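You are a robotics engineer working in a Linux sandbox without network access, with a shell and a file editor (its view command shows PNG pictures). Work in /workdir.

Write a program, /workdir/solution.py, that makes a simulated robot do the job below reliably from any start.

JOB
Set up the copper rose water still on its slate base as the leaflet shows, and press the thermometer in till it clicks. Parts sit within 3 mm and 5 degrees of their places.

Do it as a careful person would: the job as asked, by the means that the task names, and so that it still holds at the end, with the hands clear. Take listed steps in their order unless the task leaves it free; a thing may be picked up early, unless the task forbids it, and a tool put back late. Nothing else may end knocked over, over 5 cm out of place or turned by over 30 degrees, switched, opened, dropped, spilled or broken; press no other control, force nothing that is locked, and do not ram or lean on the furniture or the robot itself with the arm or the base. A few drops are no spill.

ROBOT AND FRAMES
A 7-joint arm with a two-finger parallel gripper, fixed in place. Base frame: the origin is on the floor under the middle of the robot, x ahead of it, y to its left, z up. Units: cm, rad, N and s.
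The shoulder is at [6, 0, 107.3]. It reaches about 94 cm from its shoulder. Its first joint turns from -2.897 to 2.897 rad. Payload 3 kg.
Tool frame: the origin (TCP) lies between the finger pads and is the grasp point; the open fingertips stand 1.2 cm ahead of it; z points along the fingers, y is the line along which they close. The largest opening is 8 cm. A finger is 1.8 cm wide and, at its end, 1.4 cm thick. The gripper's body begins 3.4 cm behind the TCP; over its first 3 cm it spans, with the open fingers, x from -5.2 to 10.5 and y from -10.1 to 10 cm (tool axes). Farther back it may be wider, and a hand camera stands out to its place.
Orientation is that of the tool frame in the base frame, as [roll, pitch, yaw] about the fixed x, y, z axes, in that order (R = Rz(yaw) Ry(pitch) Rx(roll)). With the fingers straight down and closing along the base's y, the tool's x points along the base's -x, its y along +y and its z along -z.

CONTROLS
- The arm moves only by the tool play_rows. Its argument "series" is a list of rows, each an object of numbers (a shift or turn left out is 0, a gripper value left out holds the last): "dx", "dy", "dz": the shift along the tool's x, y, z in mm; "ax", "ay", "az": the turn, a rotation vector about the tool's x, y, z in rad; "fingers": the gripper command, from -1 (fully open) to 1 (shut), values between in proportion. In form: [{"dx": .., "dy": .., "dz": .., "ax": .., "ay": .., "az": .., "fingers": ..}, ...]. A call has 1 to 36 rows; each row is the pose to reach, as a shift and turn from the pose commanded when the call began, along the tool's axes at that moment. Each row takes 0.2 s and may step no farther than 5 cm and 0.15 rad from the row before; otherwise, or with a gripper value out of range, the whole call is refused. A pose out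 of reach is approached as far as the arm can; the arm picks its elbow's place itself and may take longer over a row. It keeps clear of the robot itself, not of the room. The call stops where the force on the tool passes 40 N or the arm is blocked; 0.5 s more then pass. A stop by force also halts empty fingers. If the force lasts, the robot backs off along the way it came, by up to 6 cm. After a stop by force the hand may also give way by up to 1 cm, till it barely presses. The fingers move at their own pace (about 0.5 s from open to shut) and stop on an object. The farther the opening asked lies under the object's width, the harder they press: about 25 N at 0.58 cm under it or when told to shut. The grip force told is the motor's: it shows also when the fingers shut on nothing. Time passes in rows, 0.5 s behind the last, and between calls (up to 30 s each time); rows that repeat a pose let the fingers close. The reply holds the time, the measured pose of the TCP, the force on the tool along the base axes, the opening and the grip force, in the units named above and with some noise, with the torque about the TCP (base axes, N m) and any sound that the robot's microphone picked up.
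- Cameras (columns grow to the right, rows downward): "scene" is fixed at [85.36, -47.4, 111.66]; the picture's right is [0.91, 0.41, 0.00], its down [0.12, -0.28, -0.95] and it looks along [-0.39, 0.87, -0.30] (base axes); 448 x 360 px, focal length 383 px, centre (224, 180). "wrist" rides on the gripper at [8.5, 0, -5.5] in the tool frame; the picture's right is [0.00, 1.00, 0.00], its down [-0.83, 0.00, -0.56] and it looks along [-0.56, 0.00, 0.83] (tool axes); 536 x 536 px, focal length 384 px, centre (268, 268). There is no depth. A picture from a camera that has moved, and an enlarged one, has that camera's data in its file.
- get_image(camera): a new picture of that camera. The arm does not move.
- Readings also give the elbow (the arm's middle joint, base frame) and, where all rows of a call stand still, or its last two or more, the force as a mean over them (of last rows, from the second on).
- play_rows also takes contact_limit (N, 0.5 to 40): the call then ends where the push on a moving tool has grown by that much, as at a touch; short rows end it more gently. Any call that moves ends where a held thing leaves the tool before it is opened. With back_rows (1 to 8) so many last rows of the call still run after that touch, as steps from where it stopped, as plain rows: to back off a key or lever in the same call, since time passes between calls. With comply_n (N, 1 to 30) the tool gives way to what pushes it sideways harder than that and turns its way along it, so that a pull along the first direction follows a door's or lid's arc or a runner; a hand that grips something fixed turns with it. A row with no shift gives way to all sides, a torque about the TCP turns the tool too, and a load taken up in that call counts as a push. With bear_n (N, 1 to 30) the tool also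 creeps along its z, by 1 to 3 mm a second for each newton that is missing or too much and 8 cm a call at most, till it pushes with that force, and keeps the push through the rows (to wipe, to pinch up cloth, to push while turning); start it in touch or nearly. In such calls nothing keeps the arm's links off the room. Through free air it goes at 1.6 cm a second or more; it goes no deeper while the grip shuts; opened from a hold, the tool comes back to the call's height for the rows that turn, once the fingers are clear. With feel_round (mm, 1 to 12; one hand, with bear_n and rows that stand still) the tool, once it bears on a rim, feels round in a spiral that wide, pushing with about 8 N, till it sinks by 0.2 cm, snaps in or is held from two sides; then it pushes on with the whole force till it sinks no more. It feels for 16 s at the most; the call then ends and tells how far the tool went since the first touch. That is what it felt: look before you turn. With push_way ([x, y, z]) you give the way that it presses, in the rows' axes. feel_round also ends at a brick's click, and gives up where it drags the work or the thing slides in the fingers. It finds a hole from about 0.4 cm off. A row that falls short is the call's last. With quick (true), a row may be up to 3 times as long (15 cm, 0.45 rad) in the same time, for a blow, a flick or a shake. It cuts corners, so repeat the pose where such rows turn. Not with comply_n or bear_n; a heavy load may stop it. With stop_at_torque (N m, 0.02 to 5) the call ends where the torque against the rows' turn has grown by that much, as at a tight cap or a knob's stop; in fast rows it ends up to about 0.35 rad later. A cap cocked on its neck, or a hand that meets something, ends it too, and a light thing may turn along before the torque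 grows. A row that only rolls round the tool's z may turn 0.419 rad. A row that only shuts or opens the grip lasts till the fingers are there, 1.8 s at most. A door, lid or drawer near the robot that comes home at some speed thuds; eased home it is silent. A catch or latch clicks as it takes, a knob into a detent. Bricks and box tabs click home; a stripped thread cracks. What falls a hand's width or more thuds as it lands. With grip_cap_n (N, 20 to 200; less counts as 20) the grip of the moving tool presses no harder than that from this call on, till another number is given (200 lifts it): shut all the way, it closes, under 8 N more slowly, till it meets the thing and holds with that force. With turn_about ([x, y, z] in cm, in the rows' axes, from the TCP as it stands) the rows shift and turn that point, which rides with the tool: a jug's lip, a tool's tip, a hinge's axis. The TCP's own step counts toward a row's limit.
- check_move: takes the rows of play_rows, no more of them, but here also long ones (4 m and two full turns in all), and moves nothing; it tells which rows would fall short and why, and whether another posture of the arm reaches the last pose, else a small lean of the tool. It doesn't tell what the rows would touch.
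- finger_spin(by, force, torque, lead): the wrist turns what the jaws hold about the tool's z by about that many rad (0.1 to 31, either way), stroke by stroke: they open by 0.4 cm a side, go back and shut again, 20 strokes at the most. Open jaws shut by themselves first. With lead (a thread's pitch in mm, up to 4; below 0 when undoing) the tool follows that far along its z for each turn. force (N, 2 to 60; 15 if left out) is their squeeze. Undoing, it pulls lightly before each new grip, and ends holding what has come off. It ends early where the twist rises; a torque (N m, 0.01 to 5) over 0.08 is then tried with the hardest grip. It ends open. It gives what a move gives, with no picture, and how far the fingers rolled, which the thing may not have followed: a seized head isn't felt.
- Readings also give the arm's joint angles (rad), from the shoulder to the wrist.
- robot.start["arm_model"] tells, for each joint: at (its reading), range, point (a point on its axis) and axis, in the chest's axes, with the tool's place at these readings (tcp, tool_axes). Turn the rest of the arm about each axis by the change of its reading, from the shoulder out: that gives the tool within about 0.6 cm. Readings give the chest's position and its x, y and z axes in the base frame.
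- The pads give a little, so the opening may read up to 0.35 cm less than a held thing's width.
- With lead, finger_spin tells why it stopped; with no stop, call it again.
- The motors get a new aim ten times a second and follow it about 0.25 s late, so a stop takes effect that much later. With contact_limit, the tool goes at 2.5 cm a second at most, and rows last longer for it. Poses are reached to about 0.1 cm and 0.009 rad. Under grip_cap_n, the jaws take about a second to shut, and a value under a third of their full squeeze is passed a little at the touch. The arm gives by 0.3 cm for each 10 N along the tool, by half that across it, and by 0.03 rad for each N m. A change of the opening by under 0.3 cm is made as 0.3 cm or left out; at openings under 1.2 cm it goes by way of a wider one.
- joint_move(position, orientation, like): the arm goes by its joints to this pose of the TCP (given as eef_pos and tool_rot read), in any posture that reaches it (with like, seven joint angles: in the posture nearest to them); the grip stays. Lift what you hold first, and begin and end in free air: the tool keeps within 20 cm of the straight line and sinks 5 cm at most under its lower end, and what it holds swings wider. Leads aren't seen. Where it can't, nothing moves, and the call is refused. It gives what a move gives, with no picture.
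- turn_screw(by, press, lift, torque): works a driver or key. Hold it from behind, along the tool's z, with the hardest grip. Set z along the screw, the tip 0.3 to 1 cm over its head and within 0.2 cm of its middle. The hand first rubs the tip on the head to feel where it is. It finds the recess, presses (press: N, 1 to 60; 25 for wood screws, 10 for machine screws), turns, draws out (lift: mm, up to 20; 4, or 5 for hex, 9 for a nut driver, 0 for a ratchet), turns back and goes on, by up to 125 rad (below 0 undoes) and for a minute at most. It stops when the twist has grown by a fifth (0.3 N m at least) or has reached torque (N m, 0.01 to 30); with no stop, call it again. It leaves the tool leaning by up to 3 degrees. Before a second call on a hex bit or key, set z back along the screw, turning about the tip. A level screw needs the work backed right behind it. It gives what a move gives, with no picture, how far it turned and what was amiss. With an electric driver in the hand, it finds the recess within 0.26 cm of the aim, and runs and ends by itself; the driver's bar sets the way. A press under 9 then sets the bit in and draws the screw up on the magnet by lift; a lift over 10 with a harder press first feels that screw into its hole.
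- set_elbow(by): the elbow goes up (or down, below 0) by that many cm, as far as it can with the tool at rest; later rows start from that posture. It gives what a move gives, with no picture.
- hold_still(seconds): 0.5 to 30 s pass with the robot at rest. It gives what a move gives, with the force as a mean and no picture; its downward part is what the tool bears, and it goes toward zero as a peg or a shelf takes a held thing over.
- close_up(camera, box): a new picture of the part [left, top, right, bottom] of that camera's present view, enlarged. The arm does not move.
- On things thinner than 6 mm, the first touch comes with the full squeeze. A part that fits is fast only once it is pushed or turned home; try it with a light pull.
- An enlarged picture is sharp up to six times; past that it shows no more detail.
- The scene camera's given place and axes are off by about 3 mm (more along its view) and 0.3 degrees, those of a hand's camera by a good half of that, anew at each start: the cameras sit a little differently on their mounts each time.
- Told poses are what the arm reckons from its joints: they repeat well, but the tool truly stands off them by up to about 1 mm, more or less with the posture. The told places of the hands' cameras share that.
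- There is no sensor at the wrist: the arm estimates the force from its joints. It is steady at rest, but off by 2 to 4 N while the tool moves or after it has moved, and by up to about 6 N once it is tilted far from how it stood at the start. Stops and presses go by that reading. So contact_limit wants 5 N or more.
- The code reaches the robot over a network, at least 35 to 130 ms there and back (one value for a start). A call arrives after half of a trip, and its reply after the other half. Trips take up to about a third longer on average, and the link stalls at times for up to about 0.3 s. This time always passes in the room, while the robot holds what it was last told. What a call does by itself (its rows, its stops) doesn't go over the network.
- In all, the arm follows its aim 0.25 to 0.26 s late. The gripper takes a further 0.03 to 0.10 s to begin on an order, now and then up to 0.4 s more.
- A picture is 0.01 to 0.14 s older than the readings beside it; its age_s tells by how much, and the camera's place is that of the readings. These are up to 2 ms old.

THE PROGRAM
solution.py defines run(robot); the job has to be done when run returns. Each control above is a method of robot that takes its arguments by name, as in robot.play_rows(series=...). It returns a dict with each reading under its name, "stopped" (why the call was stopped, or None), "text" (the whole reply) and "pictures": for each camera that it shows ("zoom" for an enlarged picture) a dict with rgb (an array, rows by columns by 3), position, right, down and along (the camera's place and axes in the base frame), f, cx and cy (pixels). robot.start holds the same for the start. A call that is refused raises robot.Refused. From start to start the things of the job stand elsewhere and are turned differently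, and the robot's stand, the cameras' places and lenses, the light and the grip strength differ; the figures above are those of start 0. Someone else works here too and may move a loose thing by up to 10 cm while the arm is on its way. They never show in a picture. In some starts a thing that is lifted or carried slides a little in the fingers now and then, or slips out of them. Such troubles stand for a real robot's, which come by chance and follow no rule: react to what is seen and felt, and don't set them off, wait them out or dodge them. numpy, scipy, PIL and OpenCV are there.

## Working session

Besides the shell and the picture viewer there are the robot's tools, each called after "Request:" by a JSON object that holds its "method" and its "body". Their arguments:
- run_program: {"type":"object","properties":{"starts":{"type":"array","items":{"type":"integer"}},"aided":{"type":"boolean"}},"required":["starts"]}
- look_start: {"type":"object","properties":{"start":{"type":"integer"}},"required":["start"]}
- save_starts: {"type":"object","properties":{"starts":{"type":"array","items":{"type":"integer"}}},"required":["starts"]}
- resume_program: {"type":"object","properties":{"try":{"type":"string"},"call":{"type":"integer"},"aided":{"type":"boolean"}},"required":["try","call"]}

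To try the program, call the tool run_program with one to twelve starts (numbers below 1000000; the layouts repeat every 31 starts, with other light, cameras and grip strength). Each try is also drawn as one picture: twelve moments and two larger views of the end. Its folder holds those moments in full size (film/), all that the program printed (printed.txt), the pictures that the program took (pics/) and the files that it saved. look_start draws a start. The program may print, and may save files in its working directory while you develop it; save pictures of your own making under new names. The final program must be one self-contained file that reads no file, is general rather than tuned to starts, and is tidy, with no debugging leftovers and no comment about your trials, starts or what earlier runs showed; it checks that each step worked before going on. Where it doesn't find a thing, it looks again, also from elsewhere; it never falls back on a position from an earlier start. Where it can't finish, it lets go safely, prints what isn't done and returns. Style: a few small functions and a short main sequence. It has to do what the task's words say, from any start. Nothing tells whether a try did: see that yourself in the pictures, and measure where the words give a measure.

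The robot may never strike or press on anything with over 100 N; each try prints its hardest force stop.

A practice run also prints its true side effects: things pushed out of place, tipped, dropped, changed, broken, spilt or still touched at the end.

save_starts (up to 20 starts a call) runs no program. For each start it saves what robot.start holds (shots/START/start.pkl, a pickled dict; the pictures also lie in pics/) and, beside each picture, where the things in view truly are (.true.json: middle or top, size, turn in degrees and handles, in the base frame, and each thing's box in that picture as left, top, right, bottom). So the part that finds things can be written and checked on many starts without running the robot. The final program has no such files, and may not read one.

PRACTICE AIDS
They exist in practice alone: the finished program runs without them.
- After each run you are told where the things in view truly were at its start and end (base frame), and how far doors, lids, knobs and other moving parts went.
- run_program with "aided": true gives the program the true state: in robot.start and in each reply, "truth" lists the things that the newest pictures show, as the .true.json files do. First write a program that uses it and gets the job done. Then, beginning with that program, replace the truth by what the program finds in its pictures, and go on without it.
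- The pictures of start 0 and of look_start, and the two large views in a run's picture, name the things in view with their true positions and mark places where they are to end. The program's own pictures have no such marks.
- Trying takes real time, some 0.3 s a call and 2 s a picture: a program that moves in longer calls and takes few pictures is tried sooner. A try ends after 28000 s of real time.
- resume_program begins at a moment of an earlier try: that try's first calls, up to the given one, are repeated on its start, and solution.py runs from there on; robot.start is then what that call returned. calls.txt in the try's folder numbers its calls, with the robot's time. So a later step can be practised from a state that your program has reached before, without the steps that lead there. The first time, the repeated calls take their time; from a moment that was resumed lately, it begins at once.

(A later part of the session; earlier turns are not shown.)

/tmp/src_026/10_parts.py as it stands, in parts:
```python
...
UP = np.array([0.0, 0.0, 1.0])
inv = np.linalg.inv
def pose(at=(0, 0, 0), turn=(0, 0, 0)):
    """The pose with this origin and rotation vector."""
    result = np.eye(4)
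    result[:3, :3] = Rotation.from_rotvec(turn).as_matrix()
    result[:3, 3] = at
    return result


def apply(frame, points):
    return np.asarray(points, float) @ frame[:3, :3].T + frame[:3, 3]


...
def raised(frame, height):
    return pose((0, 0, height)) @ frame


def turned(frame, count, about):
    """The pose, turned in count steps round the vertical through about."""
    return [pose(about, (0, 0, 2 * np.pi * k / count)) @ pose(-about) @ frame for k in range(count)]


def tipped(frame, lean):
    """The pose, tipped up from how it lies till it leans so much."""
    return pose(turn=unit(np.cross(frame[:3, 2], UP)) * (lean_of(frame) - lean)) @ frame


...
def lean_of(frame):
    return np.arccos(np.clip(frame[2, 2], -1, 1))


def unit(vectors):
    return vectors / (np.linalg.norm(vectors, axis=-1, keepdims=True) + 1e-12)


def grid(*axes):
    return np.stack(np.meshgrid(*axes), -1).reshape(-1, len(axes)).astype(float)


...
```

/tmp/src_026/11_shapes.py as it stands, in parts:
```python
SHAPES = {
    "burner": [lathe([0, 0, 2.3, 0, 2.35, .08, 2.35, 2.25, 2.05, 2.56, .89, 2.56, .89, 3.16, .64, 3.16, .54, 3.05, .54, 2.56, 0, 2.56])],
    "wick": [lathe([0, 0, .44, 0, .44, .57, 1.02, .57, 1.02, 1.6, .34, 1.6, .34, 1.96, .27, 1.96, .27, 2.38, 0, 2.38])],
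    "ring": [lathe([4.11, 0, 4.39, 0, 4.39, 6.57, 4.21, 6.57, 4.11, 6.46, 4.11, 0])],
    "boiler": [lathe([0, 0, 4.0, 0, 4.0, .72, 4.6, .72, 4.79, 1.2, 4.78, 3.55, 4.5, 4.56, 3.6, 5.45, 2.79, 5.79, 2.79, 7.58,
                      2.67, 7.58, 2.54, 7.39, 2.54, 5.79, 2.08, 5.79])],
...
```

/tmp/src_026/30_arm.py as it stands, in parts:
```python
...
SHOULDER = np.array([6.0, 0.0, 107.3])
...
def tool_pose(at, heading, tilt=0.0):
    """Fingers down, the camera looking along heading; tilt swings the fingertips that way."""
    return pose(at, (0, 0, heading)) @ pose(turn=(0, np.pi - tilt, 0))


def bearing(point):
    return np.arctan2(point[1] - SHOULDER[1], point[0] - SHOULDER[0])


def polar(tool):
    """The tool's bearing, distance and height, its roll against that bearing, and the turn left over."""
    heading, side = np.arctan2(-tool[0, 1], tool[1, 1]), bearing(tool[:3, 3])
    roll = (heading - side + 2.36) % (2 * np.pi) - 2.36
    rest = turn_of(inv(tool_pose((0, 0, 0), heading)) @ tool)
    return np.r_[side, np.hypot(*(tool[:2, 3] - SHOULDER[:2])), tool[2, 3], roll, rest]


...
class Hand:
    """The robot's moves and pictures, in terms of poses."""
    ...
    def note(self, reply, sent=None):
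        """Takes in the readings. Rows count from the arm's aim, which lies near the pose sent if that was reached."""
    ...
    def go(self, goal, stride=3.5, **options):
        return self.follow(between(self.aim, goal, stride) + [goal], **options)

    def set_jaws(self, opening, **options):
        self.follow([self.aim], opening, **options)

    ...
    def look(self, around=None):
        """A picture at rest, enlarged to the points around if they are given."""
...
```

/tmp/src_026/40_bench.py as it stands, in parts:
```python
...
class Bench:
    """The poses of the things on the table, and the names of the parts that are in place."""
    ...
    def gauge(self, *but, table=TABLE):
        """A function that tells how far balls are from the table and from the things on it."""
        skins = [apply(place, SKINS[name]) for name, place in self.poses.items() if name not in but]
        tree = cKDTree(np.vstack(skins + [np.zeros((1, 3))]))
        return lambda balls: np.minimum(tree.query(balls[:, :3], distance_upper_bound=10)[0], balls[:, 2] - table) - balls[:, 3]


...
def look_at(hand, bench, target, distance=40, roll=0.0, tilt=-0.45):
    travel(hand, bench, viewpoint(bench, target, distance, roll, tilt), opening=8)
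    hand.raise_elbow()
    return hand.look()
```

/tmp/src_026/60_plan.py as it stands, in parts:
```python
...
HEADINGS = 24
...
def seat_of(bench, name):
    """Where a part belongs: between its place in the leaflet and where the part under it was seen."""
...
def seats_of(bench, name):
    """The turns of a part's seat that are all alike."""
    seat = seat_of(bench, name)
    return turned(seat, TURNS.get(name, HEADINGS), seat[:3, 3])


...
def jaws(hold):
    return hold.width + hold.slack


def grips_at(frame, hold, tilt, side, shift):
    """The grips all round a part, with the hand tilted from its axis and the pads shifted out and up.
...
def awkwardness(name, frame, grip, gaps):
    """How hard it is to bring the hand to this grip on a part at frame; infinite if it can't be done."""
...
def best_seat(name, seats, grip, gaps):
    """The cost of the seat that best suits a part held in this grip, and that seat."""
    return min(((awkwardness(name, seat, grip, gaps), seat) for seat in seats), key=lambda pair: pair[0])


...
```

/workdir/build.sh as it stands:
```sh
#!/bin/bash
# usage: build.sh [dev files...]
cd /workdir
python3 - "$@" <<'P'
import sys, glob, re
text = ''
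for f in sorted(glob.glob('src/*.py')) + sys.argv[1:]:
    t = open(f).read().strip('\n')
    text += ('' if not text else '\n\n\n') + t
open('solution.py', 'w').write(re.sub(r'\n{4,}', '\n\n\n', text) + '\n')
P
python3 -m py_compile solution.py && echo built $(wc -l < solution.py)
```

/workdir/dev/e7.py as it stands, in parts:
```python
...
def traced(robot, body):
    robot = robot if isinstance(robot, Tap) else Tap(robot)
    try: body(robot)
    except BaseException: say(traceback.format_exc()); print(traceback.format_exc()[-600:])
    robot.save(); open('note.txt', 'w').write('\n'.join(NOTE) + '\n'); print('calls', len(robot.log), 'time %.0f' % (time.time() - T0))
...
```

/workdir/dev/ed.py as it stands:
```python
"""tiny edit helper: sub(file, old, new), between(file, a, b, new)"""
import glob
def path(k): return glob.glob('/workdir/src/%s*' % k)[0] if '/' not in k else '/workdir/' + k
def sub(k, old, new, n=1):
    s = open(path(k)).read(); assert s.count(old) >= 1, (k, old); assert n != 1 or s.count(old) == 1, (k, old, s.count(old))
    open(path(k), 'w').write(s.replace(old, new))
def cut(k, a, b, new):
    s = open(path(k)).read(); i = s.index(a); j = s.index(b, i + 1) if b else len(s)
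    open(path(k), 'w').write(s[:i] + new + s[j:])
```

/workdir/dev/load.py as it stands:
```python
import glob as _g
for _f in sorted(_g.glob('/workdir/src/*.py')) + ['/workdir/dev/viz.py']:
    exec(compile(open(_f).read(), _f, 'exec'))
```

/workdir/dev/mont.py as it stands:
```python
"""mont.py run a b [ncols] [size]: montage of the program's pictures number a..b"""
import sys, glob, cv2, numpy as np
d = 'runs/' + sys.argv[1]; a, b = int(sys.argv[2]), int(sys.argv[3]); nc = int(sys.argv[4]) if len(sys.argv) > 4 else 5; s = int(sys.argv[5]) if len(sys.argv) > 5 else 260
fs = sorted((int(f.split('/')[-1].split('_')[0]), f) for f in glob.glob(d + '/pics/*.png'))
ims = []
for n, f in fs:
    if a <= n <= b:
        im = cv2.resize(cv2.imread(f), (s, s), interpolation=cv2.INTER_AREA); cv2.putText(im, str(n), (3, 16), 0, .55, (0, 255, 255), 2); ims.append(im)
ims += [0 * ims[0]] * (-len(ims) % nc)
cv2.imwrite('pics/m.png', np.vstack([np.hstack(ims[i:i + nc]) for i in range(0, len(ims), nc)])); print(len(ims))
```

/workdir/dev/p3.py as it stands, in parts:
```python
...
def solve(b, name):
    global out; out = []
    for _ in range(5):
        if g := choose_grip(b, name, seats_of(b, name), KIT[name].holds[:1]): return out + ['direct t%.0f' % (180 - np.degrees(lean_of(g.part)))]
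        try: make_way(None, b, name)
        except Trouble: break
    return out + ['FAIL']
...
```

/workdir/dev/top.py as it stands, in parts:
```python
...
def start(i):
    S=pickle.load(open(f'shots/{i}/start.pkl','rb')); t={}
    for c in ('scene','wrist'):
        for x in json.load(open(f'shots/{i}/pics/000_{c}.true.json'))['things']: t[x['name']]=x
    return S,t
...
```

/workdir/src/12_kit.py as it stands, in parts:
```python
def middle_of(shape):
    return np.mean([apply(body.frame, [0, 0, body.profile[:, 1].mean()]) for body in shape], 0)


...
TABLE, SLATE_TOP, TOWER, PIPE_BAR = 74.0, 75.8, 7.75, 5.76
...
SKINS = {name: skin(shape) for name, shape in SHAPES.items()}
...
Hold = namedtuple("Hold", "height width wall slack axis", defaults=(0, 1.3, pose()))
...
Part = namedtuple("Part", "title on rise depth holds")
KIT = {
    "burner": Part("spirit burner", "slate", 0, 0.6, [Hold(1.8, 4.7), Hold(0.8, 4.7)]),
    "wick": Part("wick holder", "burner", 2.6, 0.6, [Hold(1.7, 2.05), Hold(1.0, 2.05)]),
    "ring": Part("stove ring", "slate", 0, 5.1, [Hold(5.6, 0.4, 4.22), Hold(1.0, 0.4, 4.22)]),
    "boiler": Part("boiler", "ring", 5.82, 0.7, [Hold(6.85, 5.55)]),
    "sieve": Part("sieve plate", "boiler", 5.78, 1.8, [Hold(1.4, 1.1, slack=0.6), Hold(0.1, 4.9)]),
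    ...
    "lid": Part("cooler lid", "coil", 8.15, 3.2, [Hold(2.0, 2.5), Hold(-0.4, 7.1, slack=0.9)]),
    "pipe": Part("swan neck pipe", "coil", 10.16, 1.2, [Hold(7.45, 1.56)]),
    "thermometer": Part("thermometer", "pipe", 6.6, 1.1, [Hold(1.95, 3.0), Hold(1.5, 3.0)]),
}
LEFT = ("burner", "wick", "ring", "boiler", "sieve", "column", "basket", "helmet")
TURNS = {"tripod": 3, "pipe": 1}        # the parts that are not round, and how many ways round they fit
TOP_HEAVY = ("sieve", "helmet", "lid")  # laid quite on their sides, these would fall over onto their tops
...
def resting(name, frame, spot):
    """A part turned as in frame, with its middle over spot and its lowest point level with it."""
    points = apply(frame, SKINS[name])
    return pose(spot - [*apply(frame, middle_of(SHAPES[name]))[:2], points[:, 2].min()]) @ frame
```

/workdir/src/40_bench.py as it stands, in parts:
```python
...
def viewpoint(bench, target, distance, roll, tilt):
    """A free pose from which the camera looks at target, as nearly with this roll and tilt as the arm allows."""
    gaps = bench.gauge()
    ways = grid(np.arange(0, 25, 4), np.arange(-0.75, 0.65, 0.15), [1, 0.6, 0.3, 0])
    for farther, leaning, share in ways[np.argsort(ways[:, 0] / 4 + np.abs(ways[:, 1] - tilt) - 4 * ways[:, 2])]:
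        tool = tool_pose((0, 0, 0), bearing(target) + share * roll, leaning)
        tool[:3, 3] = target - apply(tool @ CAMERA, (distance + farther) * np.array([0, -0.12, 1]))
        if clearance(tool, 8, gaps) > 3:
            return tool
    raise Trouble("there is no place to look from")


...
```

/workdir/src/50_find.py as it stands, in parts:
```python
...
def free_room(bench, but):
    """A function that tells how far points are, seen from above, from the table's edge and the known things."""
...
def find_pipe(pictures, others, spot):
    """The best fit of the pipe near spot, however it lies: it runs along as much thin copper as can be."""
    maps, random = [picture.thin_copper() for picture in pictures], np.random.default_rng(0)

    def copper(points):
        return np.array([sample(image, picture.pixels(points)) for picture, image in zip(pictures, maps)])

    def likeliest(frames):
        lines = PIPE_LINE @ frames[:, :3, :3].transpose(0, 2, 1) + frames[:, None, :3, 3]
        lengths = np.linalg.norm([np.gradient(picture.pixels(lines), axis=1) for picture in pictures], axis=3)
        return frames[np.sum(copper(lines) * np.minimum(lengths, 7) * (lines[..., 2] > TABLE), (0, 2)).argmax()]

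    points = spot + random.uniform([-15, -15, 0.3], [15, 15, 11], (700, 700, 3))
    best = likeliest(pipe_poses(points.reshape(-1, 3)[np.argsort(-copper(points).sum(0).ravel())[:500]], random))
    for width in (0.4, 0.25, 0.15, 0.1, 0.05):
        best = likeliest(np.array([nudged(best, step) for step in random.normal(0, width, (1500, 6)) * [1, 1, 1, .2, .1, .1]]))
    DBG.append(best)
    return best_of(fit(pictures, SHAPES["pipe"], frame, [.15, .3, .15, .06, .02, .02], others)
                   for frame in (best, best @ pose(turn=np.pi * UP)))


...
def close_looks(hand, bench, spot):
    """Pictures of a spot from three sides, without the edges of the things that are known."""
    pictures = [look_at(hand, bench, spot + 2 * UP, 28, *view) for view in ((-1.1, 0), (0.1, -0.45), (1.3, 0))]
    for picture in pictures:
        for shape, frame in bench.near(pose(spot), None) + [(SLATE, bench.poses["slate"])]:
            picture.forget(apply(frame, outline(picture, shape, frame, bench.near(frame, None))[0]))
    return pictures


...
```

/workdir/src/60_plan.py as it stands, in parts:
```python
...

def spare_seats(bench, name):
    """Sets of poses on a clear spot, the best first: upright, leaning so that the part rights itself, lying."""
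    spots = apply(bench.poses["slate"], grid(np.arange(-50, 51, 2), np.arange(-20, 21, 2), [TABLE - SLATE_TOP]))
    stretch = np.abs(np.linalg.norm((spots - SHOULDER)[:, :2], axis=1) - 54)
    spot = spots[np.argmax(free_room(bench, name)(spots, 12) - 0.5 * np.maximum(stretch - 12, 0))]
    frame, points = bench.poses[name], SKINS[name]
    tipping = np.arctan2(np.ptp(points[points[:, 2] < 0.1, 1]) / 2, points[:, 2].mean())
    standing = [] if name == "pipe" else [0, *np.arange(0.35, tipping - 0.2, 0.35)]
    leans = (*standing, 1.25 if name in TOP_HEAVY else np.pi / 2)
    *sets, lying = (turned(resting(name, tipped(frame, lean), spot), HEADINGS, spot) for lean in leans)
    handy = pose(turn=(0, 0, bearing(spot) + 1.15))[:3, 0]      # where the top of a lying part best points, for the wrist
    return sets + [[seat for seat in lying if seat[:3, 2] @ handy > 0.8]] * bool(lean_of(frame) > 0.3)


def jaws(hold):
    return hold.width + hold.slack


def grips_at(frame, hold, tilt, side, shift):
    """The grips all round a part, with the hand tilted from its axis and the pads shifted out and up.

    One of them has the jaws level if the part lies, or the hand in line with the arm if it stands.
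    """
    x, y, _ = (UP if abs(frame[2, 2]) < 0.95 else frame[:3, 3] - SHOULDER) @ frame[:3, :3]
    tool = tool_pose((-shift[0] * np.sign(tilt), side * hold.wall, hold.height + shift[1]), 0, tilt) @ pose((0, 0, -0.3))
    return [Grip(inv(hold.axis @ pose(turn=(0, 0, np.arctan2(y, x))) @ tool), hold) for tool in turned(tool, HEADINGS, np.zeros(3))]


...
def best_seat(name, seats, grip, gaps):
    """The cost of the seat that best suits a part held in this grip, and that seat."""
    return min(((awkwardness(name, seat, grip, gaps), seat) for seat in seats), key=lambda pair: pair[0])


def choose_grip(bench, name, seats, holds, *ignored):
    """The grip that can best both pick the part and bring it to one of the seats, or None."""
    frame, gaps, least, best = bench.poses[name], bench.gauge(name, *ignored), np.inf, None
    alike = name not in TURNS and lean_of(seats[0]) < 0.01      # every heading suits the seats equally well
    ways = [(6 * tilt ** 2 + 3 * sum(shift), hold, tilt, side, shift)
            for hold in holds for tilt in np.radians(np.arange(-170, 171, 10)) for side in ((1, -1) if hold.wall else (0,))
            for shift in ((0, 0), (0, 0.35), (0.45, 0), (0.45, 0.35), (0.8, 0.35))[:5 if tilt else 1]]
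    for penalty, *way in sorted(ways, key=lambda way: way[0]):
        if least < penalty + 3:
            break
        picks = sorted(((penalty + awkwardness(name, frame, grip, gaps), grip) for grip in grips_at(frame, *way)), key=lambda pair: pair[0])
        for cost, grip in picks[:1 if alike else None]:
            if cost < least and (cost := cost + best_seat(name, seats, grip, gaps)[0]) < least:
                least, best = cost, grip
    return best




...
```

```bash
cd /workdir && python3 - <<'E'
import sys; sys.path.insert(0,'dev')
from ed import *
sub('50', '''    DBG.append(best)
''', '')
sub('40', 'np.abs(ways[:, 1] - tilt) - 4 * ways[:, 2]', '6 * np.abs(ways[:, 1] - tilt) - 8 * ways[:, 2]')
sub('50', '''    """Pictures of a spot from three sides, without the edges of the things that are known."""
    pictures = [look_at(hand, bench, spot + 2 * UP, 28, *view) for view in ((-1.1, 0), (0.1, -0.45), (1.3, 0))]
''', '''    """Pictures of a spot from three sides and from above, without the edges of the things that are known."""
    pictures = [look_at(hand, bench, spot + 2 * UP, 28, *view) for view in ((-1.1, 0), (0.1, -0.45), (0.1, 0), (1.3, 0))]
''')
sub('12', '''    "pipe": Part("swan neck pipe", "coil", 10.16, 1.2, [Hold(7.45, 1.56)]),
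''', '''    "pipe": Part("swan neck pipe", "coil", 10.16, 1.2,
                 [Hold(7.45, 1.56), *(Hold(along, 0.94, slack=0.8, axis=SHAPES["pipe"][4].frame) for along in (-2.3, 2.3, -5.3, 5.3)),
                  Hold(3.3, 0.94, axis=pose((TOWER, 0, 0))), Hold(3.4, 1.68, axis=pose((-TOWER, 0, 0)))]),
''')
cut('60', 'def spare_seats(', 'def jaws(', '''def spare_leans(name, lean):
    """How a part that now leans so may be set down, the best first: upright, so that it rights itself, or on its side."""
    points = SKINS[name]
    tipping = np.arctan2(np.ptp(points[points[:, 2] < 0.1, 1]) / 2, points[:, 2].mean())
    standing = [] if name == "pipe" else [0, *np.arange(0.35, tipping - 0.2, 0.35)]
    lying = [1.25] if name in TOP_HEAVY else [np.pi / 2, 1.8]
    return standing + lying[:int(lean > 0.3) + int(lean > 2.3)]


def spare_seats(bench, name):
    """For each of these leans, the poses of the part on a clear spot."""
    spots = apply(bench.poses["slate"], grid(np.arange(-50, 51, 2), np.arange(-20, 21, 2), [TABLE - SLATE_TOP]))
    stretch = np.abs(np.linalg.norm((spots - SHOULDER)[:, :2], axis=1) - 54)
    spot = spots[np.argmax(free_room(bench, name)(spots, 12) - 0.5 * np.maximum(stretch - 12, 0))]
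    handy = pose(turn=(0, 0, bearing(spot) + 1.15))[:3, 0]      # where the top of a lying part best points, for the wrist
    frame = bench.poses[name]
    for lean in spare_leans(name, lean_of(frame)):
        lying = pose(turn=(np.copysign(lean, frame[2, 1]), 0, 0)) if name == "pipe" else tipped(frame, lean)
        seats = turned(resting(name, lying, spot), HEADINGS, spot)
        yield [seat for seat in seats if seat[:3, 2] @ handy > 0.8] if 1.2 < lean < 1.7 else seats


''')
sub('60', '''    x, y, _ = (UP if abs(frame[2, 2]) < 0.95 else frame[:3, 3] - SHOULDER) @ frame[:3, :3]
    tool = tool_pose((-shift[0] * np.sign(tilt), side * hold.wall, hold.height + shift[1]), 0, tilt) @ pose((0, 0, -0.3))
''', '''    frame = frame @ hold.axis
    x, y, _ = (UP if abs(frame[2, 2]) < 0.95 else frame[:3, 3] - SHOULDER) @ frame[:3, :3]
    height = hold.height + (shift[1] if frame[2, 2] > -0.8 else -shift[1])
    tool = tool_pose((-shift[0] * np.sign(tilt), side * hold.wall, height), 0, tilt) @ pose((0, 0, -0.3))
''')
E
cat > dev/p4.py <<'E'
"""planner on upside-down parts and the lying pipe"""
exec(open('/workdir/dev/p3.py').read().split("if __name__")[0])
def settle(name, seat):
    leans = np.linspace(0, np.pi, 91); r, z = np.vstack([b.profile for b in SHAPES[name]]).T - [[0], [SKINS[name][:, 2].mean()]]
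    h = np.r_[np.inf, (np.outer(np.sin(leans), r) - np.outer(np.cos(leans), z)).max(1), np.inf]; k = 1 + int(round(lean_of(seat) / np.pi * 90))
    while (j := k - 1 + h[k - 1:k + 2].argmin()) != k: k = j
    return leans[k - 1]
def set_aside(hand, b, name, grip, seats):
    c, seat = best_seat(name, seats, grip, b.gauge(name)); out.append('%s->%.0f(h%.1f t%.0f c%.0f)' % (name, np.degrees(lean_of(seat)), grip.hold.height, 180 - np.degrees(lean_of(grip.part)), c + awkwardness(name, b.poses[name], grip, b.gauge(name))))
    if name not in TURNS and lean_of(seat) > 0.01: seat = resting(name, tipped(seat, settle(name, seat)), np.r_[apply(seat, middle_of(SHAPES[name]))[:2], TABLE])
    b.poses[name] = seat
F, poses, mount = pickle.load(open('dev/pipe113.pkl', 'rb'))
def bench_upto(name):
    b = Bench(); b.poses = {k: poses[k] for k in ('slate', 'leaflet')}
    for n in KIT:
        if n == name: break
        b.poses[n] = seat_of(b, n); b.done.append(n)
    return b
S = poses['slate']
if __name__ == '__main__':
  for a in sys.argv[1:]:
    t = time.time()
    if a == 'pipe':
        b = bench_upto('pipe'); b.poses['pipe'] = S @ pose((-4.7, -6.67, -0.38), (1.654, -0.035, 0.03)); print(solve(b, 'pipe'), '%.0fs' % (time.time() - t), flush=True); continue
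    name, lean = a.split(':')
    for xy in ((21, -9), (-25, 5)):
        t = time.time(); b = bench_upto(name); b.poses[name] = resting(name, pose(turn=(0, np.radians(float(lean)), 0)), apply(S, (*xy, -1.8)))
        print(a, xy, solve(b, name), '%.0fs' % (time.time() - t), flush=True)
E
(python3 dev/p4.py pipe thermometer:180 funnel:180 wick:180 burner:180 > /tmp/o1 2>&1 &  python3 dev/p4.py lid:152 lid:180 sieve:142 column:180 ring:180 pot:180 boiler:180 > /tmp/o2 2>&1; wait); cat /tmp/o1 /tmp/o2
```

```text
['pipe->90(h3.3 t80 c2)', 'pipe->90(h3.3 t50 c5)', 'pipe->90(h3.3 t50 c5)', 'pipe->90(h3.3 t50 c5)', 'pipe->90(h3.3 t50 c5)', 'FAIL'] 11s
Traceback (most recent call last):
  File "/workdir/dev/p4.py", line 28, in <module>
    print(a, xy, solve(b, name), '%.0fs' % (time.time() - t), flush=True)
                 ~~~~~^^^^^^^^^
  File "<string>", line 23, in solve
  File "/workdir/src/70_handle.py", line 187, in make_way
    if move := spare_move(bench, name, *loose[:k + 1]):
               ~~~~~~~~~~^^^^^^^^^^^^^^^^^^^^^^^^^^^^^
  File "/workdir/src/60_plan.py", line 118, in spare_move
    if grip := choose_grip(bench, name, seats, KIT[name].holds, *ignored):
               ~~~~~~~~~~~^^^^^^^^^^^^^^^^^^^^^^^^^^^^^^^^^^^^^^^^^^^^^^^
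  File "/workdir/src/60_plan.py", line 99, in choose_grip
    alike = name not in TURNS and lean_of(seats[0]) < 0.01      # every heading suits the seats equally well
                                          ~~~~~^^^
IndexError: list index out of range
lid:152 (21, -9) ['lid->60(h-0.4 t90 c5)', 'direct t0'] 15s
lid:152 (-25, 5) ['lid->60(h-0.4 t120 c13)', 'direct t0'] 16s
lid:180 (21, -9) ['lid->180(h-0.4 t130 c3)', 'lid->92(h-0.4 t120 c4)', 'lid->83(h-0.4 t150 c5)', 'direct t0'] 10s
lid:180 (-25, 5) ['lid->180(h-0.4 t120 c7)', 'lid->92(h-0.4 t120 c4)', 'lid->83(h-0.4 t150 c6)', 'direct t0'] 10s
sieve:142 (21, -9) ['sieve->60(h0.1 t110 c5)', 'direct t0'] 8s
sieve:142 (-25, 5) ['sieve->60(h0.1 t120 c11)', 'direct t0'] 15s
column:180 (21, -9) ['column->180(h2.0 t120 c3)', 'column->92(h2.0 t120 c2)', 'direct t50'] 3s
column:180 (-25, 5) ['column->180(h2.0 t120 c3)', 'column->92(h2.0 t120 c2)', 'direct t60'] 4s
ring:180 (21, -9) ['ring->180(h1.0 t130 c2)', 'ring->92(h1.0 t140 c3)', 'direct t40'] 9s
ring:180 (-25, 5) ['ring->180(h1.0 t130 c2)', 'ring->92(h1.0 t130 c2)', 'direct t40'] 8s
pot:180 (21, -9) ['pot->180(h0.0 t120 c3)', 'pot->92(h0.0 t120 c2)', 'FAIL'] 19s
pot:180 (-25, 5) ['pot->180(h0.0 t120 c3)', 'pot->92(h0.0 t120 c2)', 'FAIL'] 20s
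Traceback (most recent call last):
  File "/workdir/dev/p4.py", line 28, in <module>
    print(a, xy, solve(b, name), '%.0fs' % (time.time() - t), flush=True)
                 ~~~~~^^^^^^^^^
  File "<string>", line 23, in solve
  File "/workdir/src/70_handle.py", line 187, in make_way
    if move := spare_move(bench, name, *loose[:k + 1]):
               ~~~~~~~~~~^^^^^^^^^^^^^^^^^^^^^^^^^^^^^
  File "/workdir/src/60_plan.py", line 118, in spare_move
    if grip := choose_grip(bench, name, seats, KIT[name].holds, *ignored):
               ~~~~~~~~~~~^^^^^^^^^^^^^^^^^^^^^^^^^^^^^^^^^^^^^^^^^^^^^^^
  File "/workdir/src/60_plan.py", line 99, in choose_grip
    alike = name not in TURNS and lean_of(seats[0]) < 0.01      # every heading suits the seats equally well
                                          ~~~~~^^^
IndexError: list index out of range
```

```bash
cd /workdir && python3 - <<'E'
import sys; sys.path.insert(0,'dev')
from ed import *
sub('60', '''        lying = pose(turn=(np.copysign(lean, frame[2, 1]), 0, 0)) if name == "pipe" else tipped(frame, lean)
''', '''        lying = tipped(frame, lean) if name in TURNS else pose(turn=(0, lean, 0))
''')
sub('60', '''    """The cost of the seat that best suits a part held in this grip, and that seat."""
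''', '''    """The cost of the seat that best suits a part held in this grip, and that seat."""
    if name not in TURNS and lean_of(seats[0]) > 0.01:      # a round part is tipped about the line between the jaws
        seats = [seat @ pose(turn=(np.arctan2(*grip.part[1, :2]) + flip) * UP) for seat in seats for flip in (0, np.pi)]
''')
sub('60', '''    alike = name not in TURNS and lean_of(seats[0]) < 0.01      # every heading suits the seats equally well
''', '')
sub('60', '''        for cost, grip in picks[:1 if alike else None]:
''', '''        for cost, grip in picks if name in TURNS else picks[:1]:      # round parts suit their seats alike at any heading
''')
E
cat > /tmp/a.py <<'E'
import sys; sys.argv = ['x']
exec(open('/workdir/dev/p4.py').read())
b = bench_upto('pipe'); seat = seat_of(b, 'pipe'); gaps = b.gauge('pipe'); hold = KIT['pipe'].holds[0]
for side in (1, -1):
    b.poses['pipe'] = resting('pipe', pose(turn=(side * np.pi / 2, 0, 0)), apply(S, (-30, 0, -1.8)))
    for fr in next(spare_seats(b, 'pipe'))[::2]:
        row = []
        for tilt in (-60, -50, -40, -30, 30, 40, 50, 60):
            gs = [g for sh in ((0.45, 0), (0.8, 0.35)) for g in grips_at(fr, hold, np.radians(tilt), 0, sh)]
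            c, g = min(((awkwardness('pipe', fr, g, gaps), g) for g in gs), key=lambda p: p[0])
            row.append('%d:%.0f/%.0f' % (tilt, c, awkwardness('pipe', seat, g, gaps)) if c < 1e9 else '%d:-' % tilt)
        print(side, apply(inv(S), fr[:3, 3]).round(0), *row)
E
python3 /tmp/a.py
```

```text
1 [-44. -13.  -1.] -60:- -50:- -40:- -30:- 30:- 40:- 50:- 60:0/inf
1 [-44. -11.  -1.] -60:- -50:- -40:- -30:- 30:- 40:3/2 50:1/inf 60:1/inf
1 [-45.  -9.  -1.] -60:- -50:- -40:- -30:- 30:- 40:3/2 50:1/inf 60:1/inf
-1 [-44. -13.  -1.] -60:- -50:- -40:- -30:- 30:- 40:- 50:- 60:0/inf
-1 [-44. -11.  -1.] -60:- -50:- -40:- -30:- 30:- 40:3/1 50:1/1 60:1/inf
-1 [-45.  -9.  -1.] -60:- -50:- -40:- -30:- 30:- 40:3/1 50:1/1 60:1/inf
```

```bash
cd /workdir && cat > /tmp/a.py <<'E'
import sys; sys.argv = ['x']
exec(open('/workdir/dev/p4.py').read())
for name, lean in (('pipe', 90), ('bottle', 90), ('thermometer', 90), ('pot', 90), ('basket', 90)):
  b = bench_upto(name); seats = seats_of(b, name); gaps = b.gauge(name); hold = KIT[name].holds[0]
  for xy in ((-44, -8), (-30, 0), (40, 0)):
    spot = apply(S, (*xy, -1.8)); row = ''
    for k in range(-12, 12):
        h = bearing(spot) + k * np.pi / 12
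        fr = resting(name, pose(turn=(0, 0, h + np.pi / 2)) @ pose(turn=(np.pi / 2, 0, 0)), spot); best = np.inf
        for tilt in (-60, -50, -40, -30, 30, 40, 50, 60):
            gs = [g for sh in ((0.45, 0), (0.8, 0.35)) for side in ((1, -1) if hold.wall else (0,)) for g in grips_at(fr, hold, np.radians(tilt), side, sh)[::12]]
            c, g = min(((awkwardness(name, fr, g, gaps), g) for g in gs), key=lambda p: p[0])
            if c < 1e9: best = min(best, c + best_seat(name, seats, g, gaps)[0])
        row += '|' * (k == 0) + (' .' if best > 1e8 else '%2d' % min(best, 9))
    print('%-12s' % name, '%.0f' % np.linalg.norm((spot - SHOULDER)[:2]), row)
E
python3 /tmp/a.py
```

```text
pipe         65  . . . . . 5 5 5 4 . . .| . . . . 4 4 4 5 . . . .
pipe         64  . . . . . . . . 6 . . .| . . . . 4 4 4 5 . . . .
pipe         71  . . . . . 5 5 . . . . .| . . . . . . . 9 . . . .
bottle       65  2 . . 2 2 2 2 2 2 3 3 3| 3 3 . 2 2 2 2 2 . . . .
bottle       64  2 . . 3 5 4 2 2 2 3 3 3| 3 3 2 2 2 2 2 2 . . . .
bottle       71  . 2 2 2 2 2 2 2 2 . . .| . . . . . 2 2 2 3 2 2 2
thermometer  65  2 . . 2 2 2 2 2 1 1 1 2| 2 2 1 1 1 1 1 2 2 2 . .
thermometer  64  2 . . 2 3 2 2 2 1 1 1 1| 2 1 1 1 1 1 1 2 2 . . .
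thermometer  71  3 2 2 2 2 2 2 2 2 . . .| . . . . 2 1 1 2 2 2 2 2
pot          65  . . . . . 2 2 2 . . . .| . . . . . 1 1 1 . . . .
pot          64  . . . . . . . . . . . .| . . . . . 1 1 1 . . . .
pot          71  . . . . 2 2 2 . . . . .| . . . . . . . . . . . .
basket       65  4 . . 4 4 3 3 3 3 3 4 4| 4 5 4 3 3 3 3 3 4 4 . .
basket       64  4 . . . . . 4 4 3 3 4 4| 4 5 4 3 3 3 3 3 4 . . .
basket       71  . 4 4 4 4 3 3 3 4 . . .| . . . . 4 3 3 3 3 4 4 4
```

```bash
cd /workdir && python3 - <<'E'
import sys; sys.path.insert(0,'dev')
from ed import *
cut('60', 'def spare_seats(', 'def jaws(', '''def spare_seats(bench, name):
    """For each of these leans, the poses of the part on a clear spot. If it can, it lies across the arm, which suits the wrist."""
    spots = apply(bench.poses["slate"], grid(np.arange(-50, 51, 2), np.arange(-20, 21, 2), [TABLE - SLATE_TOP]))
    stretch = np.abs(np.linalg.norm((spots - SHOULDER)[:, :2], axis=1) - 52)
    spot = spots[np.argmax(free_room(bench, name)(spots, 12) - 0.5 * np.maximum(stretch - 10, 0))]
    frame, across = bench.poses[name], pose(turn=(0, 0, bearing(spot) + 1.5))[:2, 0]
    leaning = [tipped(frame, lean) if name in TURNS else pose(turn=(0, lean, 0)) for lean in spare_leans(name, lean_of(frame))]
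    sets = [turned(resting(name, turn, spot), HEADINGS, spot) for turn in leaning]
    return [[seat for seat in seats if lean_of(seat) < 1.2 or unit(seat[:2, 2]) @ across > 0.95] for seats in sets] + sets[-1:]


''')
E
(python3 dev/p4.py pipe thermometer:180 funnel:180 wick:180 burner:180 helmet:127 > /tmp/o1 2>&1 &  python3 dev/p4.py lid:152 lid:180 sieve:142 column:180 ring:180 pot:180 boiler:180 > /tmp/o2 2>&1; wait); cat /tmp/o1 /tmp/o2
```

```text
['pipe->90(h3.3 t90 c3)', 'direct t40'] 5s
thermometer:180 (21, -9) ['thermometer->103(h1.5 t130 c14)', 'direct t40'] 15s
thermometer:180 (-25, 5) ['thermometer->103(h1.5 t130 c5)', 'direct t40'] 10s
funnel:180 (21, -9) ['funnel->90(h3.0 t150 c8)', 'direct t10'] 8s
funnel:180 (-25, 5) ['funnel->90(h3.0 t150 c9)', 'direct t10'] 13s
wick:180 (21, -9) ['wick->103(h1.0 t130 c6)', 'direct t40'] 9s
wick:180 (-25, 5) ['wick->103(h1.0 t130 c4)', 'direct t40'] 10s
burner:180 (21, -9) ['burner->90(h0.8 t120 c7)', 'direct t40'] 20s
burner:180 (-25, 5) ['burner->90(h0.8 t120 c6)', 'direct t40'] 24s
helmet:127 (21, -9) ['helmet->72(h0.0 t80 c1)', 'direct t0'] 5s
helmet:127 (-25, 5) ['helmet->72(h0.0 t90 c2)', 'direct t0'] 13s
lid:152 (21, -9) ['lid->60(h-0.4 t90 c5)', 'direct t0'] 15s
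lid:152 (-25, 5) ['lid->60(h-0.4 t120 c8)', 'direct t0'] 15s
lid:180 (21, -9) ['FAIL'] 74s
lid:180 (-25, 5) ['FAIL'] 48s
sieve:142 (21, -9) ['sieve->60(h0.1 t110 c5)', 'direct t0'] 8s
sieve:142 (-25, 5) ['sieve->60(h0.1 t120 c11)', 'direct t0'] 15s
column:180 (21, -9) ['column->90(h2.0 t120 c3)', 'direct t40'] 9s
column:180 (-25, 5) ['column->90(h2.0 t120 c3)', 'direct t40'] 19s
ring:180 (21, -9) ['ring->90(h1.0 t130 c3)', 'direct t30'] 29s
ring:180 (-25, 5) ['ring->90(h1.0 t130 c3)', 'direct t30'] 34s
pot:180 (21, -9) ['pot->90(h0.0 t120 c2)', 'direct t30'] 22s
pot:180 (-25, 5) ['pot->90(h0.0 t120 c2)', 'direct t30'] 25s
boiler:180 (21, -9) ['FAIL'] 11s
boiler:180 (-25, 5) ['FAIL'] 13s
```

```bash
cd /workdir && cat > dev/x5.py <<'E'
def body(robot):
    robot.start.setdefault("pictures", {}); robot.start["pictures"]["wrist"] = robot.get_image(camera="wrist")["pictures"]["wrist"]
    hand = Hand(robot); t0 = hand.tool
    def st(tag):
        r = robot.hold_still(seconds=0.6); hand.note(r)
        print(tag, (inv(t0) @ hand.tool)[:3, 3], r['ft_force'], r['ft_torque'], hand.opening, r['grip_force']); hand.look()
    print(polar(t0)); st('seated')
    hand.set_jaws(5.0); st('open5')
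    hand.go(raised(t0, 1.5), 0.5); st('up1.5')
    hand.go(t0, 0.3, contact_limit=6); st('down')
    hand.set_jaws(0, grip_cap_n=25); st('shut')
    hand.set_jaws(6.5); st('open6.5')
    hand.go(raised(t0, 2), 0.5); st('up2')
def run(robot): traced(robot, body)
E
./build.sh dev/log.py dev/e7.py dev/x5.py
```

```text
built 1456
```

Request:
{"method": "resume_program", "body": {"try": "026_start120", "call": 226}}

```text
start 120: the program ran to its end; ended at 482 s after 21 calls; force stops 0; side effects: still bottle is still touched; picture: runs/027_start120/film.png
truly, at the start (base frame, cm): spirit burner middle [19.6, 28.7, 75.6], turned -102.0 degrees; wick holder middle [22.5, 34.5, 77.7], turned -45.0 degrees; stove ring middle [15.4, 57.2, 77.3], turned -43.0 degrees; copper boiler middle [25.4, 64.7, 77.8], turned -45.0 degrees; sieve plate middle [16.5, 44.8, 74.9], turned 144.0 degrees; copper column middle [23.4, 81.9, 77.1], turned -94.0 degrees; petal basket middle [9.1, 49.0, 76.8], turned 180.0 degrees; copper helmet middle [6.9, 63.6, 77.1], turned 143.0 degrees; rose water bottle middle [42.3, 16.1, 77.4], turned 16.0 degrees; steel funnel middle [32.2, 16.5, 76.0], turned -75.0 degrees; tripod middle [68.3, 26.1, 80.2], turned 13.0 degrees; cooler pot middle [53.2, 5.1, 77.9], turned 154.0 degrees; cooling coil middle [28.1, 24.3, 79.7], turned -78.0 degrees; cooler lid middle [60.2, 15.4, 75.1], turned 161.0 degrees; swan neck pipe middle [29.9, 35.6, 78.5], turned -45.0 degrees; dial thermometer middle [53.8, 24.8, 75.3], turned 115.0 degrees
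truly, at the end (base frame, cm): spirit burner middle [32.1, 48.3, 77.4], turned 5.0 degrees; stove ring middle [32.1, 48.3, 79.1], turned -58.0 degrees; copper boiler middle [32.1, 48.3, 85.4], turned -61.0 degrees; copper column middle [32.1, 48.3, 91.3], turned 130.0 degrees; copper helmet middle [32.1, 48.4, 96.5], turned -166.0 degrees; rose water bottle middle [41.6, 37.6, 81.3], turned 90.0 degrees; steel funnel middle [32.2, 16.5, 76.0], turned -75.0 degrees; tripod middle [68.3, 26.1, 80.2], turned 13.0 degrees; cooler pot middle [53.2, 5.1, 77.9], turned 154.0 degrees; cooling coil middle [28.1, 24.3, 79.7], turned -78.0 degrees; cooler lid middle [60.2, 15.4, 75.1], turned 161.0 degrees; swan neck pipe middle [29.9, 35.6, 78.5], turned -45.0 degrees; dial thermometer middle [53.8, 24.8, 75.3], turned 115.0 degrees; slate base middle [37.3, 43.0, 75.5], turned -45.0 degrees; leaflet middle [53.4, 67.1, 87.3], turned -56.0 degrees
[ 0.79 52.55 80.06  0.64 -0.05 -0.02  0.  ]
seated [ 0.   -0.    0.01] [0.6, -0.7, 0.4] [-0.08, -0.01, 0.08] 3.63 24.5
open5 [ 0.01 -0.01  0.03] [0.7, -1.1, 0.4] [-0.15, -0.09, 0.02] 5.02 0.1
up1.5 [-0.04  0.05 -1.48] [0.0, -0.1, -1.5] [-0.11, -0.03, -0.05] 5.04 0.0
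down [ 0.03  0.04 -0.69] [-0.4, -1.3, 1.4] [-0.01, -0.04, -0.02] 5.04 0.1
shut [ 0.04  0.03 -0.64] [-0.2, -1.2, 1.4] [0.0, -0.06, 0.01] 3.65 24.8
open6.5 [ 0.03  0.05 -0.65] [-0.2, -1.2, 1.4] [0.0, -0.05, -0.01] 6.45 0.0
up2 [-0.06  0.11 -1.99] [-0.9, -1.1, -1.2] [-0.03, -0.1, 0.04] 6.45 0.2
calls 21 time 302
```

```bash
cd /workdir && python3 dev/mont.py 027_start120 260 999 4 320; ls runs/027_start120/pics | grep png | tail -12 | tr '\n' ' '
```

```text
8
263_wrist.png 265_wrist.png 268_wrist.png 271_wrist.png 274_wrist.png 277_wrist.png 280_wrist.png 284_wrist.png 
```

View /workdir/pics/m.png

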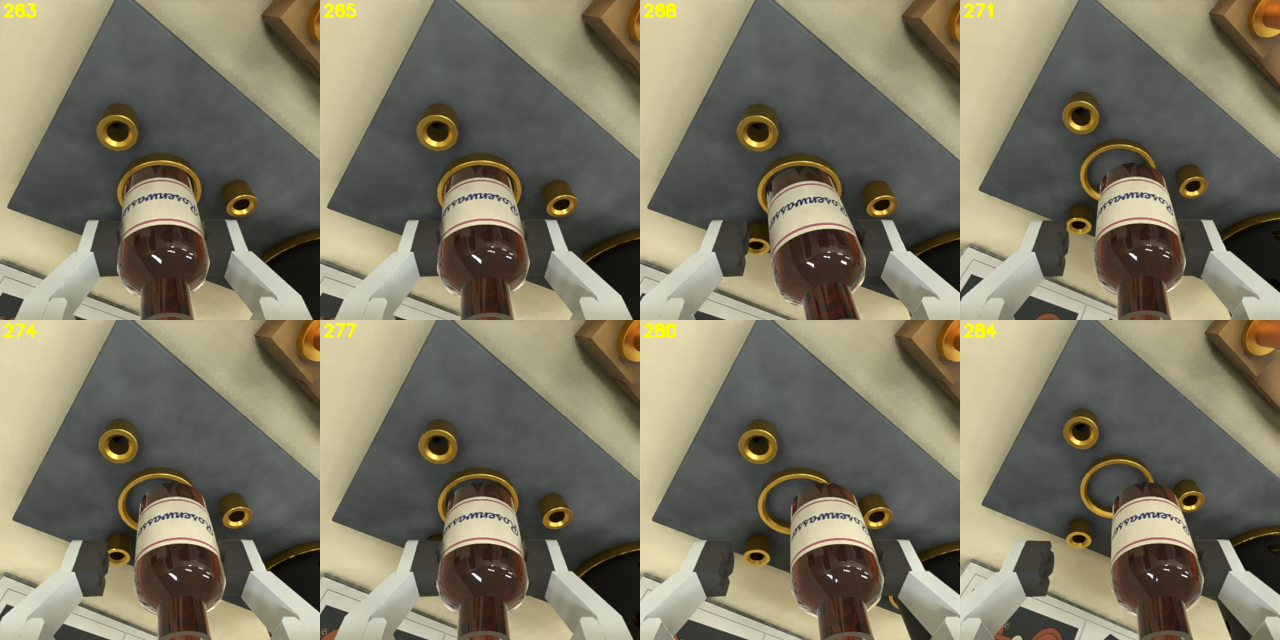

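```bash
cd /workdir && cat > dev/x5.py <<'E'
def body(robot):
    robot.start.setdefault("pictures", {}); robot.start["pictures"]["wrist"] = robot.get_image(camera="wrist")["pictures"]["wrist"]
    hand = Hand(robot); t0 = hand.tool
    def st(tag):
        r = robot.hold_still(seconds=0.6); hand.note(r)
        print(tag, (inv(t0) @ hand.tool)[:3, 3], r['ft_force'], r['ft_torque'], hand.opening, r['grip_force']); hand.look()
    hand.set_jaws(4.1); st('open4.1')
    hand.go(raised(t0, -0.7), 0.15, contact_limit=15); st('down')
    hand.set_jaws(5.0); st('open5')
    hand.go(raised(t0, -1.4), 0.15, contact_limit=15); st('down')
    hand.set_jaws(6.0); st('open6')
    hand.go(t0, 0.5); st('up0')
    hand.go(raised(t0, 2), 0.5); st('up2')
def run(robot): traced(robot, body)
E
./build.sh dev/log.py dev/e7.py dev/x5.py
```

```text
built 1456
```

Request:
{"method": "resume_program", "body": {"try": "026_start120", "call": 226}}

```text
start 120: the program ran to its end; ended at 484 s after 22 calls; force stops 0; side effects: still bottle is still touched; picture: runs/028_start120/film.png
truly, at the start (base frame, cm): spirit burner middle [19.6, 28.7, 75.6], turned -102.0 degrees; wick holder middle [22.5, 34.5, 77.7], turned -45.0 degrees; stove ring middle [15.4, 57.2, 77.3], turned -43.0 degrees; copper boiler middle [25.4, 64.7, 77.8], turned -45.0 degrees; sieve plate middle [16.5, 44.8, 74.9], turned 144.0 degrees; copper column middle [23.4, 81.9, 77.1], turned -94.0 degrees; petal basket middle [9.1, 49.0, 76.8], turned 180.0 degrees; copper helmet middle [6.9, 63.6, 77.1], turned 143.0 degrees; rose water bottle middle [42.3, 16.1, 77.4], turned 16.0 degrees; steel funnel middle [32.2, 16.5, 76.0], turned -75.0 degrees; tripod middle [68.3, 26.1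, 80.2], turned 13.0 degrees; cooler pot middle [53.2, 5.1, 77.9], turned 154.0 degrees; cooling coil middle [28.1, 24.3, 79.7], turned -78.0 degrees; cooler lid middle [60.2, 15.4, 75.1], turned 161.0 degrees; swan neck pipe middle [29.9, 35.6, 78.5], turned -45.0 degrees; dial thermometer middle [53.8, 24.8, 75.3], turned 115.0 degrees
truly, at the end (base frame, cm): spirit burner middle [32.1, 48.3, 77.4], turned 5.0 degrees; stove ring middle [32.1, 48.3, 79.1], turned -58.0 degrees; copper boiler middle [32.1, 48.3, 85.4], turned -61.0 degrees; copper column middle [32.1, 48.3, 91.3], turned 130.0 degrees; copper helmet middle [32.1, 48.4, 96.5], turned -166.0 degrees; rose water bottle middle [41.9, 37.5, 81.2], turned 90.0 degrees; steel funnel middle [32.2, 16.5, 76.0], turned -75.0 degrees; tripod middle [68.3, 26.1, 80.2], turned 13.0 degrees; cooler pot middle [53.2, 5.1, 77.9], turned 154.0 degrees; cooling coil middle [28.1, 24.3, 79.7], turned -78.0 degrees; cooler lid middle [60.2, 15.4, 75.1], turned 161.0 degrees; swan neck pipe middle [29.9, 35.6, 78.5], turned -45.0 degrees; dial thermometer middle [53.8, 24.8, 75.3], turned 115.0 degrees; slate base middle [37.3, 43.0, 75.5], turned -45.0 degrees; leaflet middle [53.4, 67.1, 87.3], turned -56.0 degrees
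open4.1 [ 0.02 -0.01  0.03] [1.0, -1.3, 0.1] [-0.17, -0.07, 0.09] 4.11 0.1
down [-0.05 -0.09  0.06] [-0.7, -3.0, 13.3] [-0.21, 0.09, 0.08] 4.14 0.1
open5 [-0.02 -0.13  0.07] [0.1, -3.2, 1.5] [-0.26, -0.1, 0.15] 5.02 0.0
down [ 0.01 -0.09  0.14] [1.2, -1.6, 0.2] [-0.16, 0.03, 0.08] 5.02 0.1
open6 [ 0.02 -0.08  0.15] [0.4, -1.3, -0.9] [-0.12, -0.03, 0.09] 6.01 0.0
up0 [0.02 0.04 0.04] [0.5, -0.3, -0.2] [-0.13, 0.01, 0.02] 6.01 0.1
up2 [-0.03  0.08 -1.97] [0.0, -0.4, -1.6] [-0.04, -0.12, -0.02] 6.01 0.1
calls 22 time 46
```

```bash
cd /workdir && python3 dev/mont.py 028_start120 260 999 4 260
```

```text
8
```

View /workdir/pics/m.png

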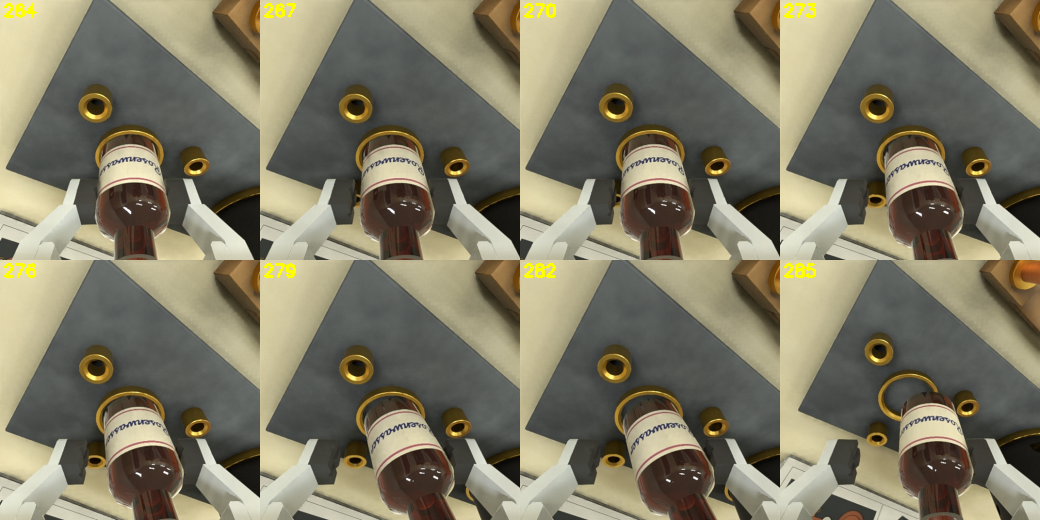

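```bash
cd /workdir && cat > dev/x5.py <<'E'
def body(robot):
    robot.start.setdefault("pictures", {}); robot.start["pictures"]["wrist"] = robot.get_image(camera="wrist")["pictures"]["wrist"]
    hand = Hand(robot); t0 = hand.tool
    def st(tag):
        r = robot.hold_still(seconds=0.6); hand.note(r)
        print(tag, (inv(t0) @ hand.tool)[:3, 3], r['ft_force'], hand.opening); hand.look()
    def test(tag):
        hand.go(t0, 0.3); hand.set_jaws(5.2); st(tag); hand.set_jaws(4.3)
    hand.set_jaws(4.3)
    for a in (0.5, -0.5): hand.go(t0 @ pose((0, 0, 0.1), (0, 0, a)))
    test('roll')
    for a in (0.3, -0.3): hand.go(t0 @ pose((0, 0, 0), (0, a, 0)))
    test('pitch')
    for a in (0.8, -0.8): hand.go(t0 @ pose((a, 0, 0)), 0.3, contact_limit=20)
    test('x')
    for a in (0.35, -0.35): hand.go(t0 @ pose((0, 0, 0), (a, 0, 0)), contact_limit=20)
    test('rock')
    hand.go(raised(t0, -1.2), 0.15, contact_limit=32); st('push')
    test('pushed')
    hand.set_jaws(0, grip_cap_n=80)
    test('squeezed')
def run(robot): traced(robot, body)
E
./build.sh dev/log.py dev/e7.py dev/x5.py
```

```text
built 1464
```

Request:
{"method": "resume_program", "body": {"try": "026_start120", "call": 226}}

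```text
start 120: the program ran to its end; ended at 513 s after 44 calls; force stops 0; side effects: none; picture: runs/029_start120/film.png
truly, at the start (base frame, cm): spirit burner middle [19.6, 28.7, 75.6], turned -102.0 degrees; wick holder middle [22.5, 34.5, 77.7], turned -45.0 degrees; stove ring middle [15.4, 57.2, 77.3], turned -43.0 degrees; copper boiler middle [25.4, 64.7, 77.8], turned -45.0 degrees; sieve plate middle [16.5, 44.8, 74.9], turned 144.0 degrees; copper column middle [23.4, 81.9, 77.1], turned -94.0 degrees; petal basket middle [9.1, 49.0, 76.8], turned 180.0 degrees; copper helmet middle [6.9, 63.6, 77.1], turned 143.0 degrees; rose water bottle middle [42.3, 16.1, 77.4], turned 16.0 degrees; steel funnel middle [32.2, 16.5, 76.0], turned -75.0 degrees; tripod middle [68.3, 26.1, 80.2], turned 13.0 degrees; cooler pot middle [53.2, 5.1, 77.9], turned 154.0 degrees; cooling coil middle [28.1, 24.3, 79.7], turned -78.0 degrees; cooler lid middle [60.2, 15.4, 75.1], turned 161.0 degrees; swan neck pipe middle [29.9, 35.6, 78.5], turned -45.0 degrees; dial thermometer middle [53.8, 24.8, 75.3], turned 115.0 degrees
truly, at the end (base frame, cm): stove ring middle [32.1, 48.3, 79.1], turned -58.0 degrees; copper boiler middle [32.1, 48.3, 85.4], turned -61.0 degrees; copper column middle [32.1, 48.3, 91.3], turned 130.0 degrees; copper helmet middle [32.1, 48.4, 96.5], turned -166.0 degrees; rose water bottle middle [43.0, 37.4, 79.2], turned 92.0 degrees; steel funnel middle [32.2, 16.5, 76.0], turned -75.0 degrees; tripod middle [68.3, 26.1, 80.2], turned 13.0 degrees; cooler pot middle [53.2, 5.1, 77.9], turned 154.0 degrees; cooling coil middle [28.1, 24.3, 79.7], turned -78.0 degrees; cooler lid middle [60.2, 15.4, 75.1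], turned 161.0 degrees; swan neck pipe middle [29.9, 35.6, 78.5], turned -45.0 degrees; dial thermometer middle [53.8, 24.8, 75.3], turned 115.0 degrees; slate base middle [37.3, 43.0, 75.5], turned -45.0 degrees; leaflet middle [53.4, 67.1, 87.3], turned -56.0 degrees
roll [-0.    0.03  0.09] [-0.3, -1.7, -0.1] 5.21
pitch [-0.07  0.04 -0.03] [-0.9, 0.2, 0.8] 5.24
x [-0.1   0.02 -0.03] [-0.1, -0.1, 0.0] 5.15
rock [ 0.06 -0.02 -0.02] [-0.2, -0.6, -0.3] 5.15
push [-0.02 -0.08  0.82] [-0.2, -2.5, 9.5] 4.25
pushed [0.03 0.03 0.49] [-0.7, 0.0, -0.1] 5.15
squeezed [ 0.05 -0.   -0.05] [0.5, -0.5, -0.2] 5.17
calls 44 time 82
```

```bash
cd /workdir && python3 dev/mont.py 029_start120 260 999 4 260
```

```text
8
```

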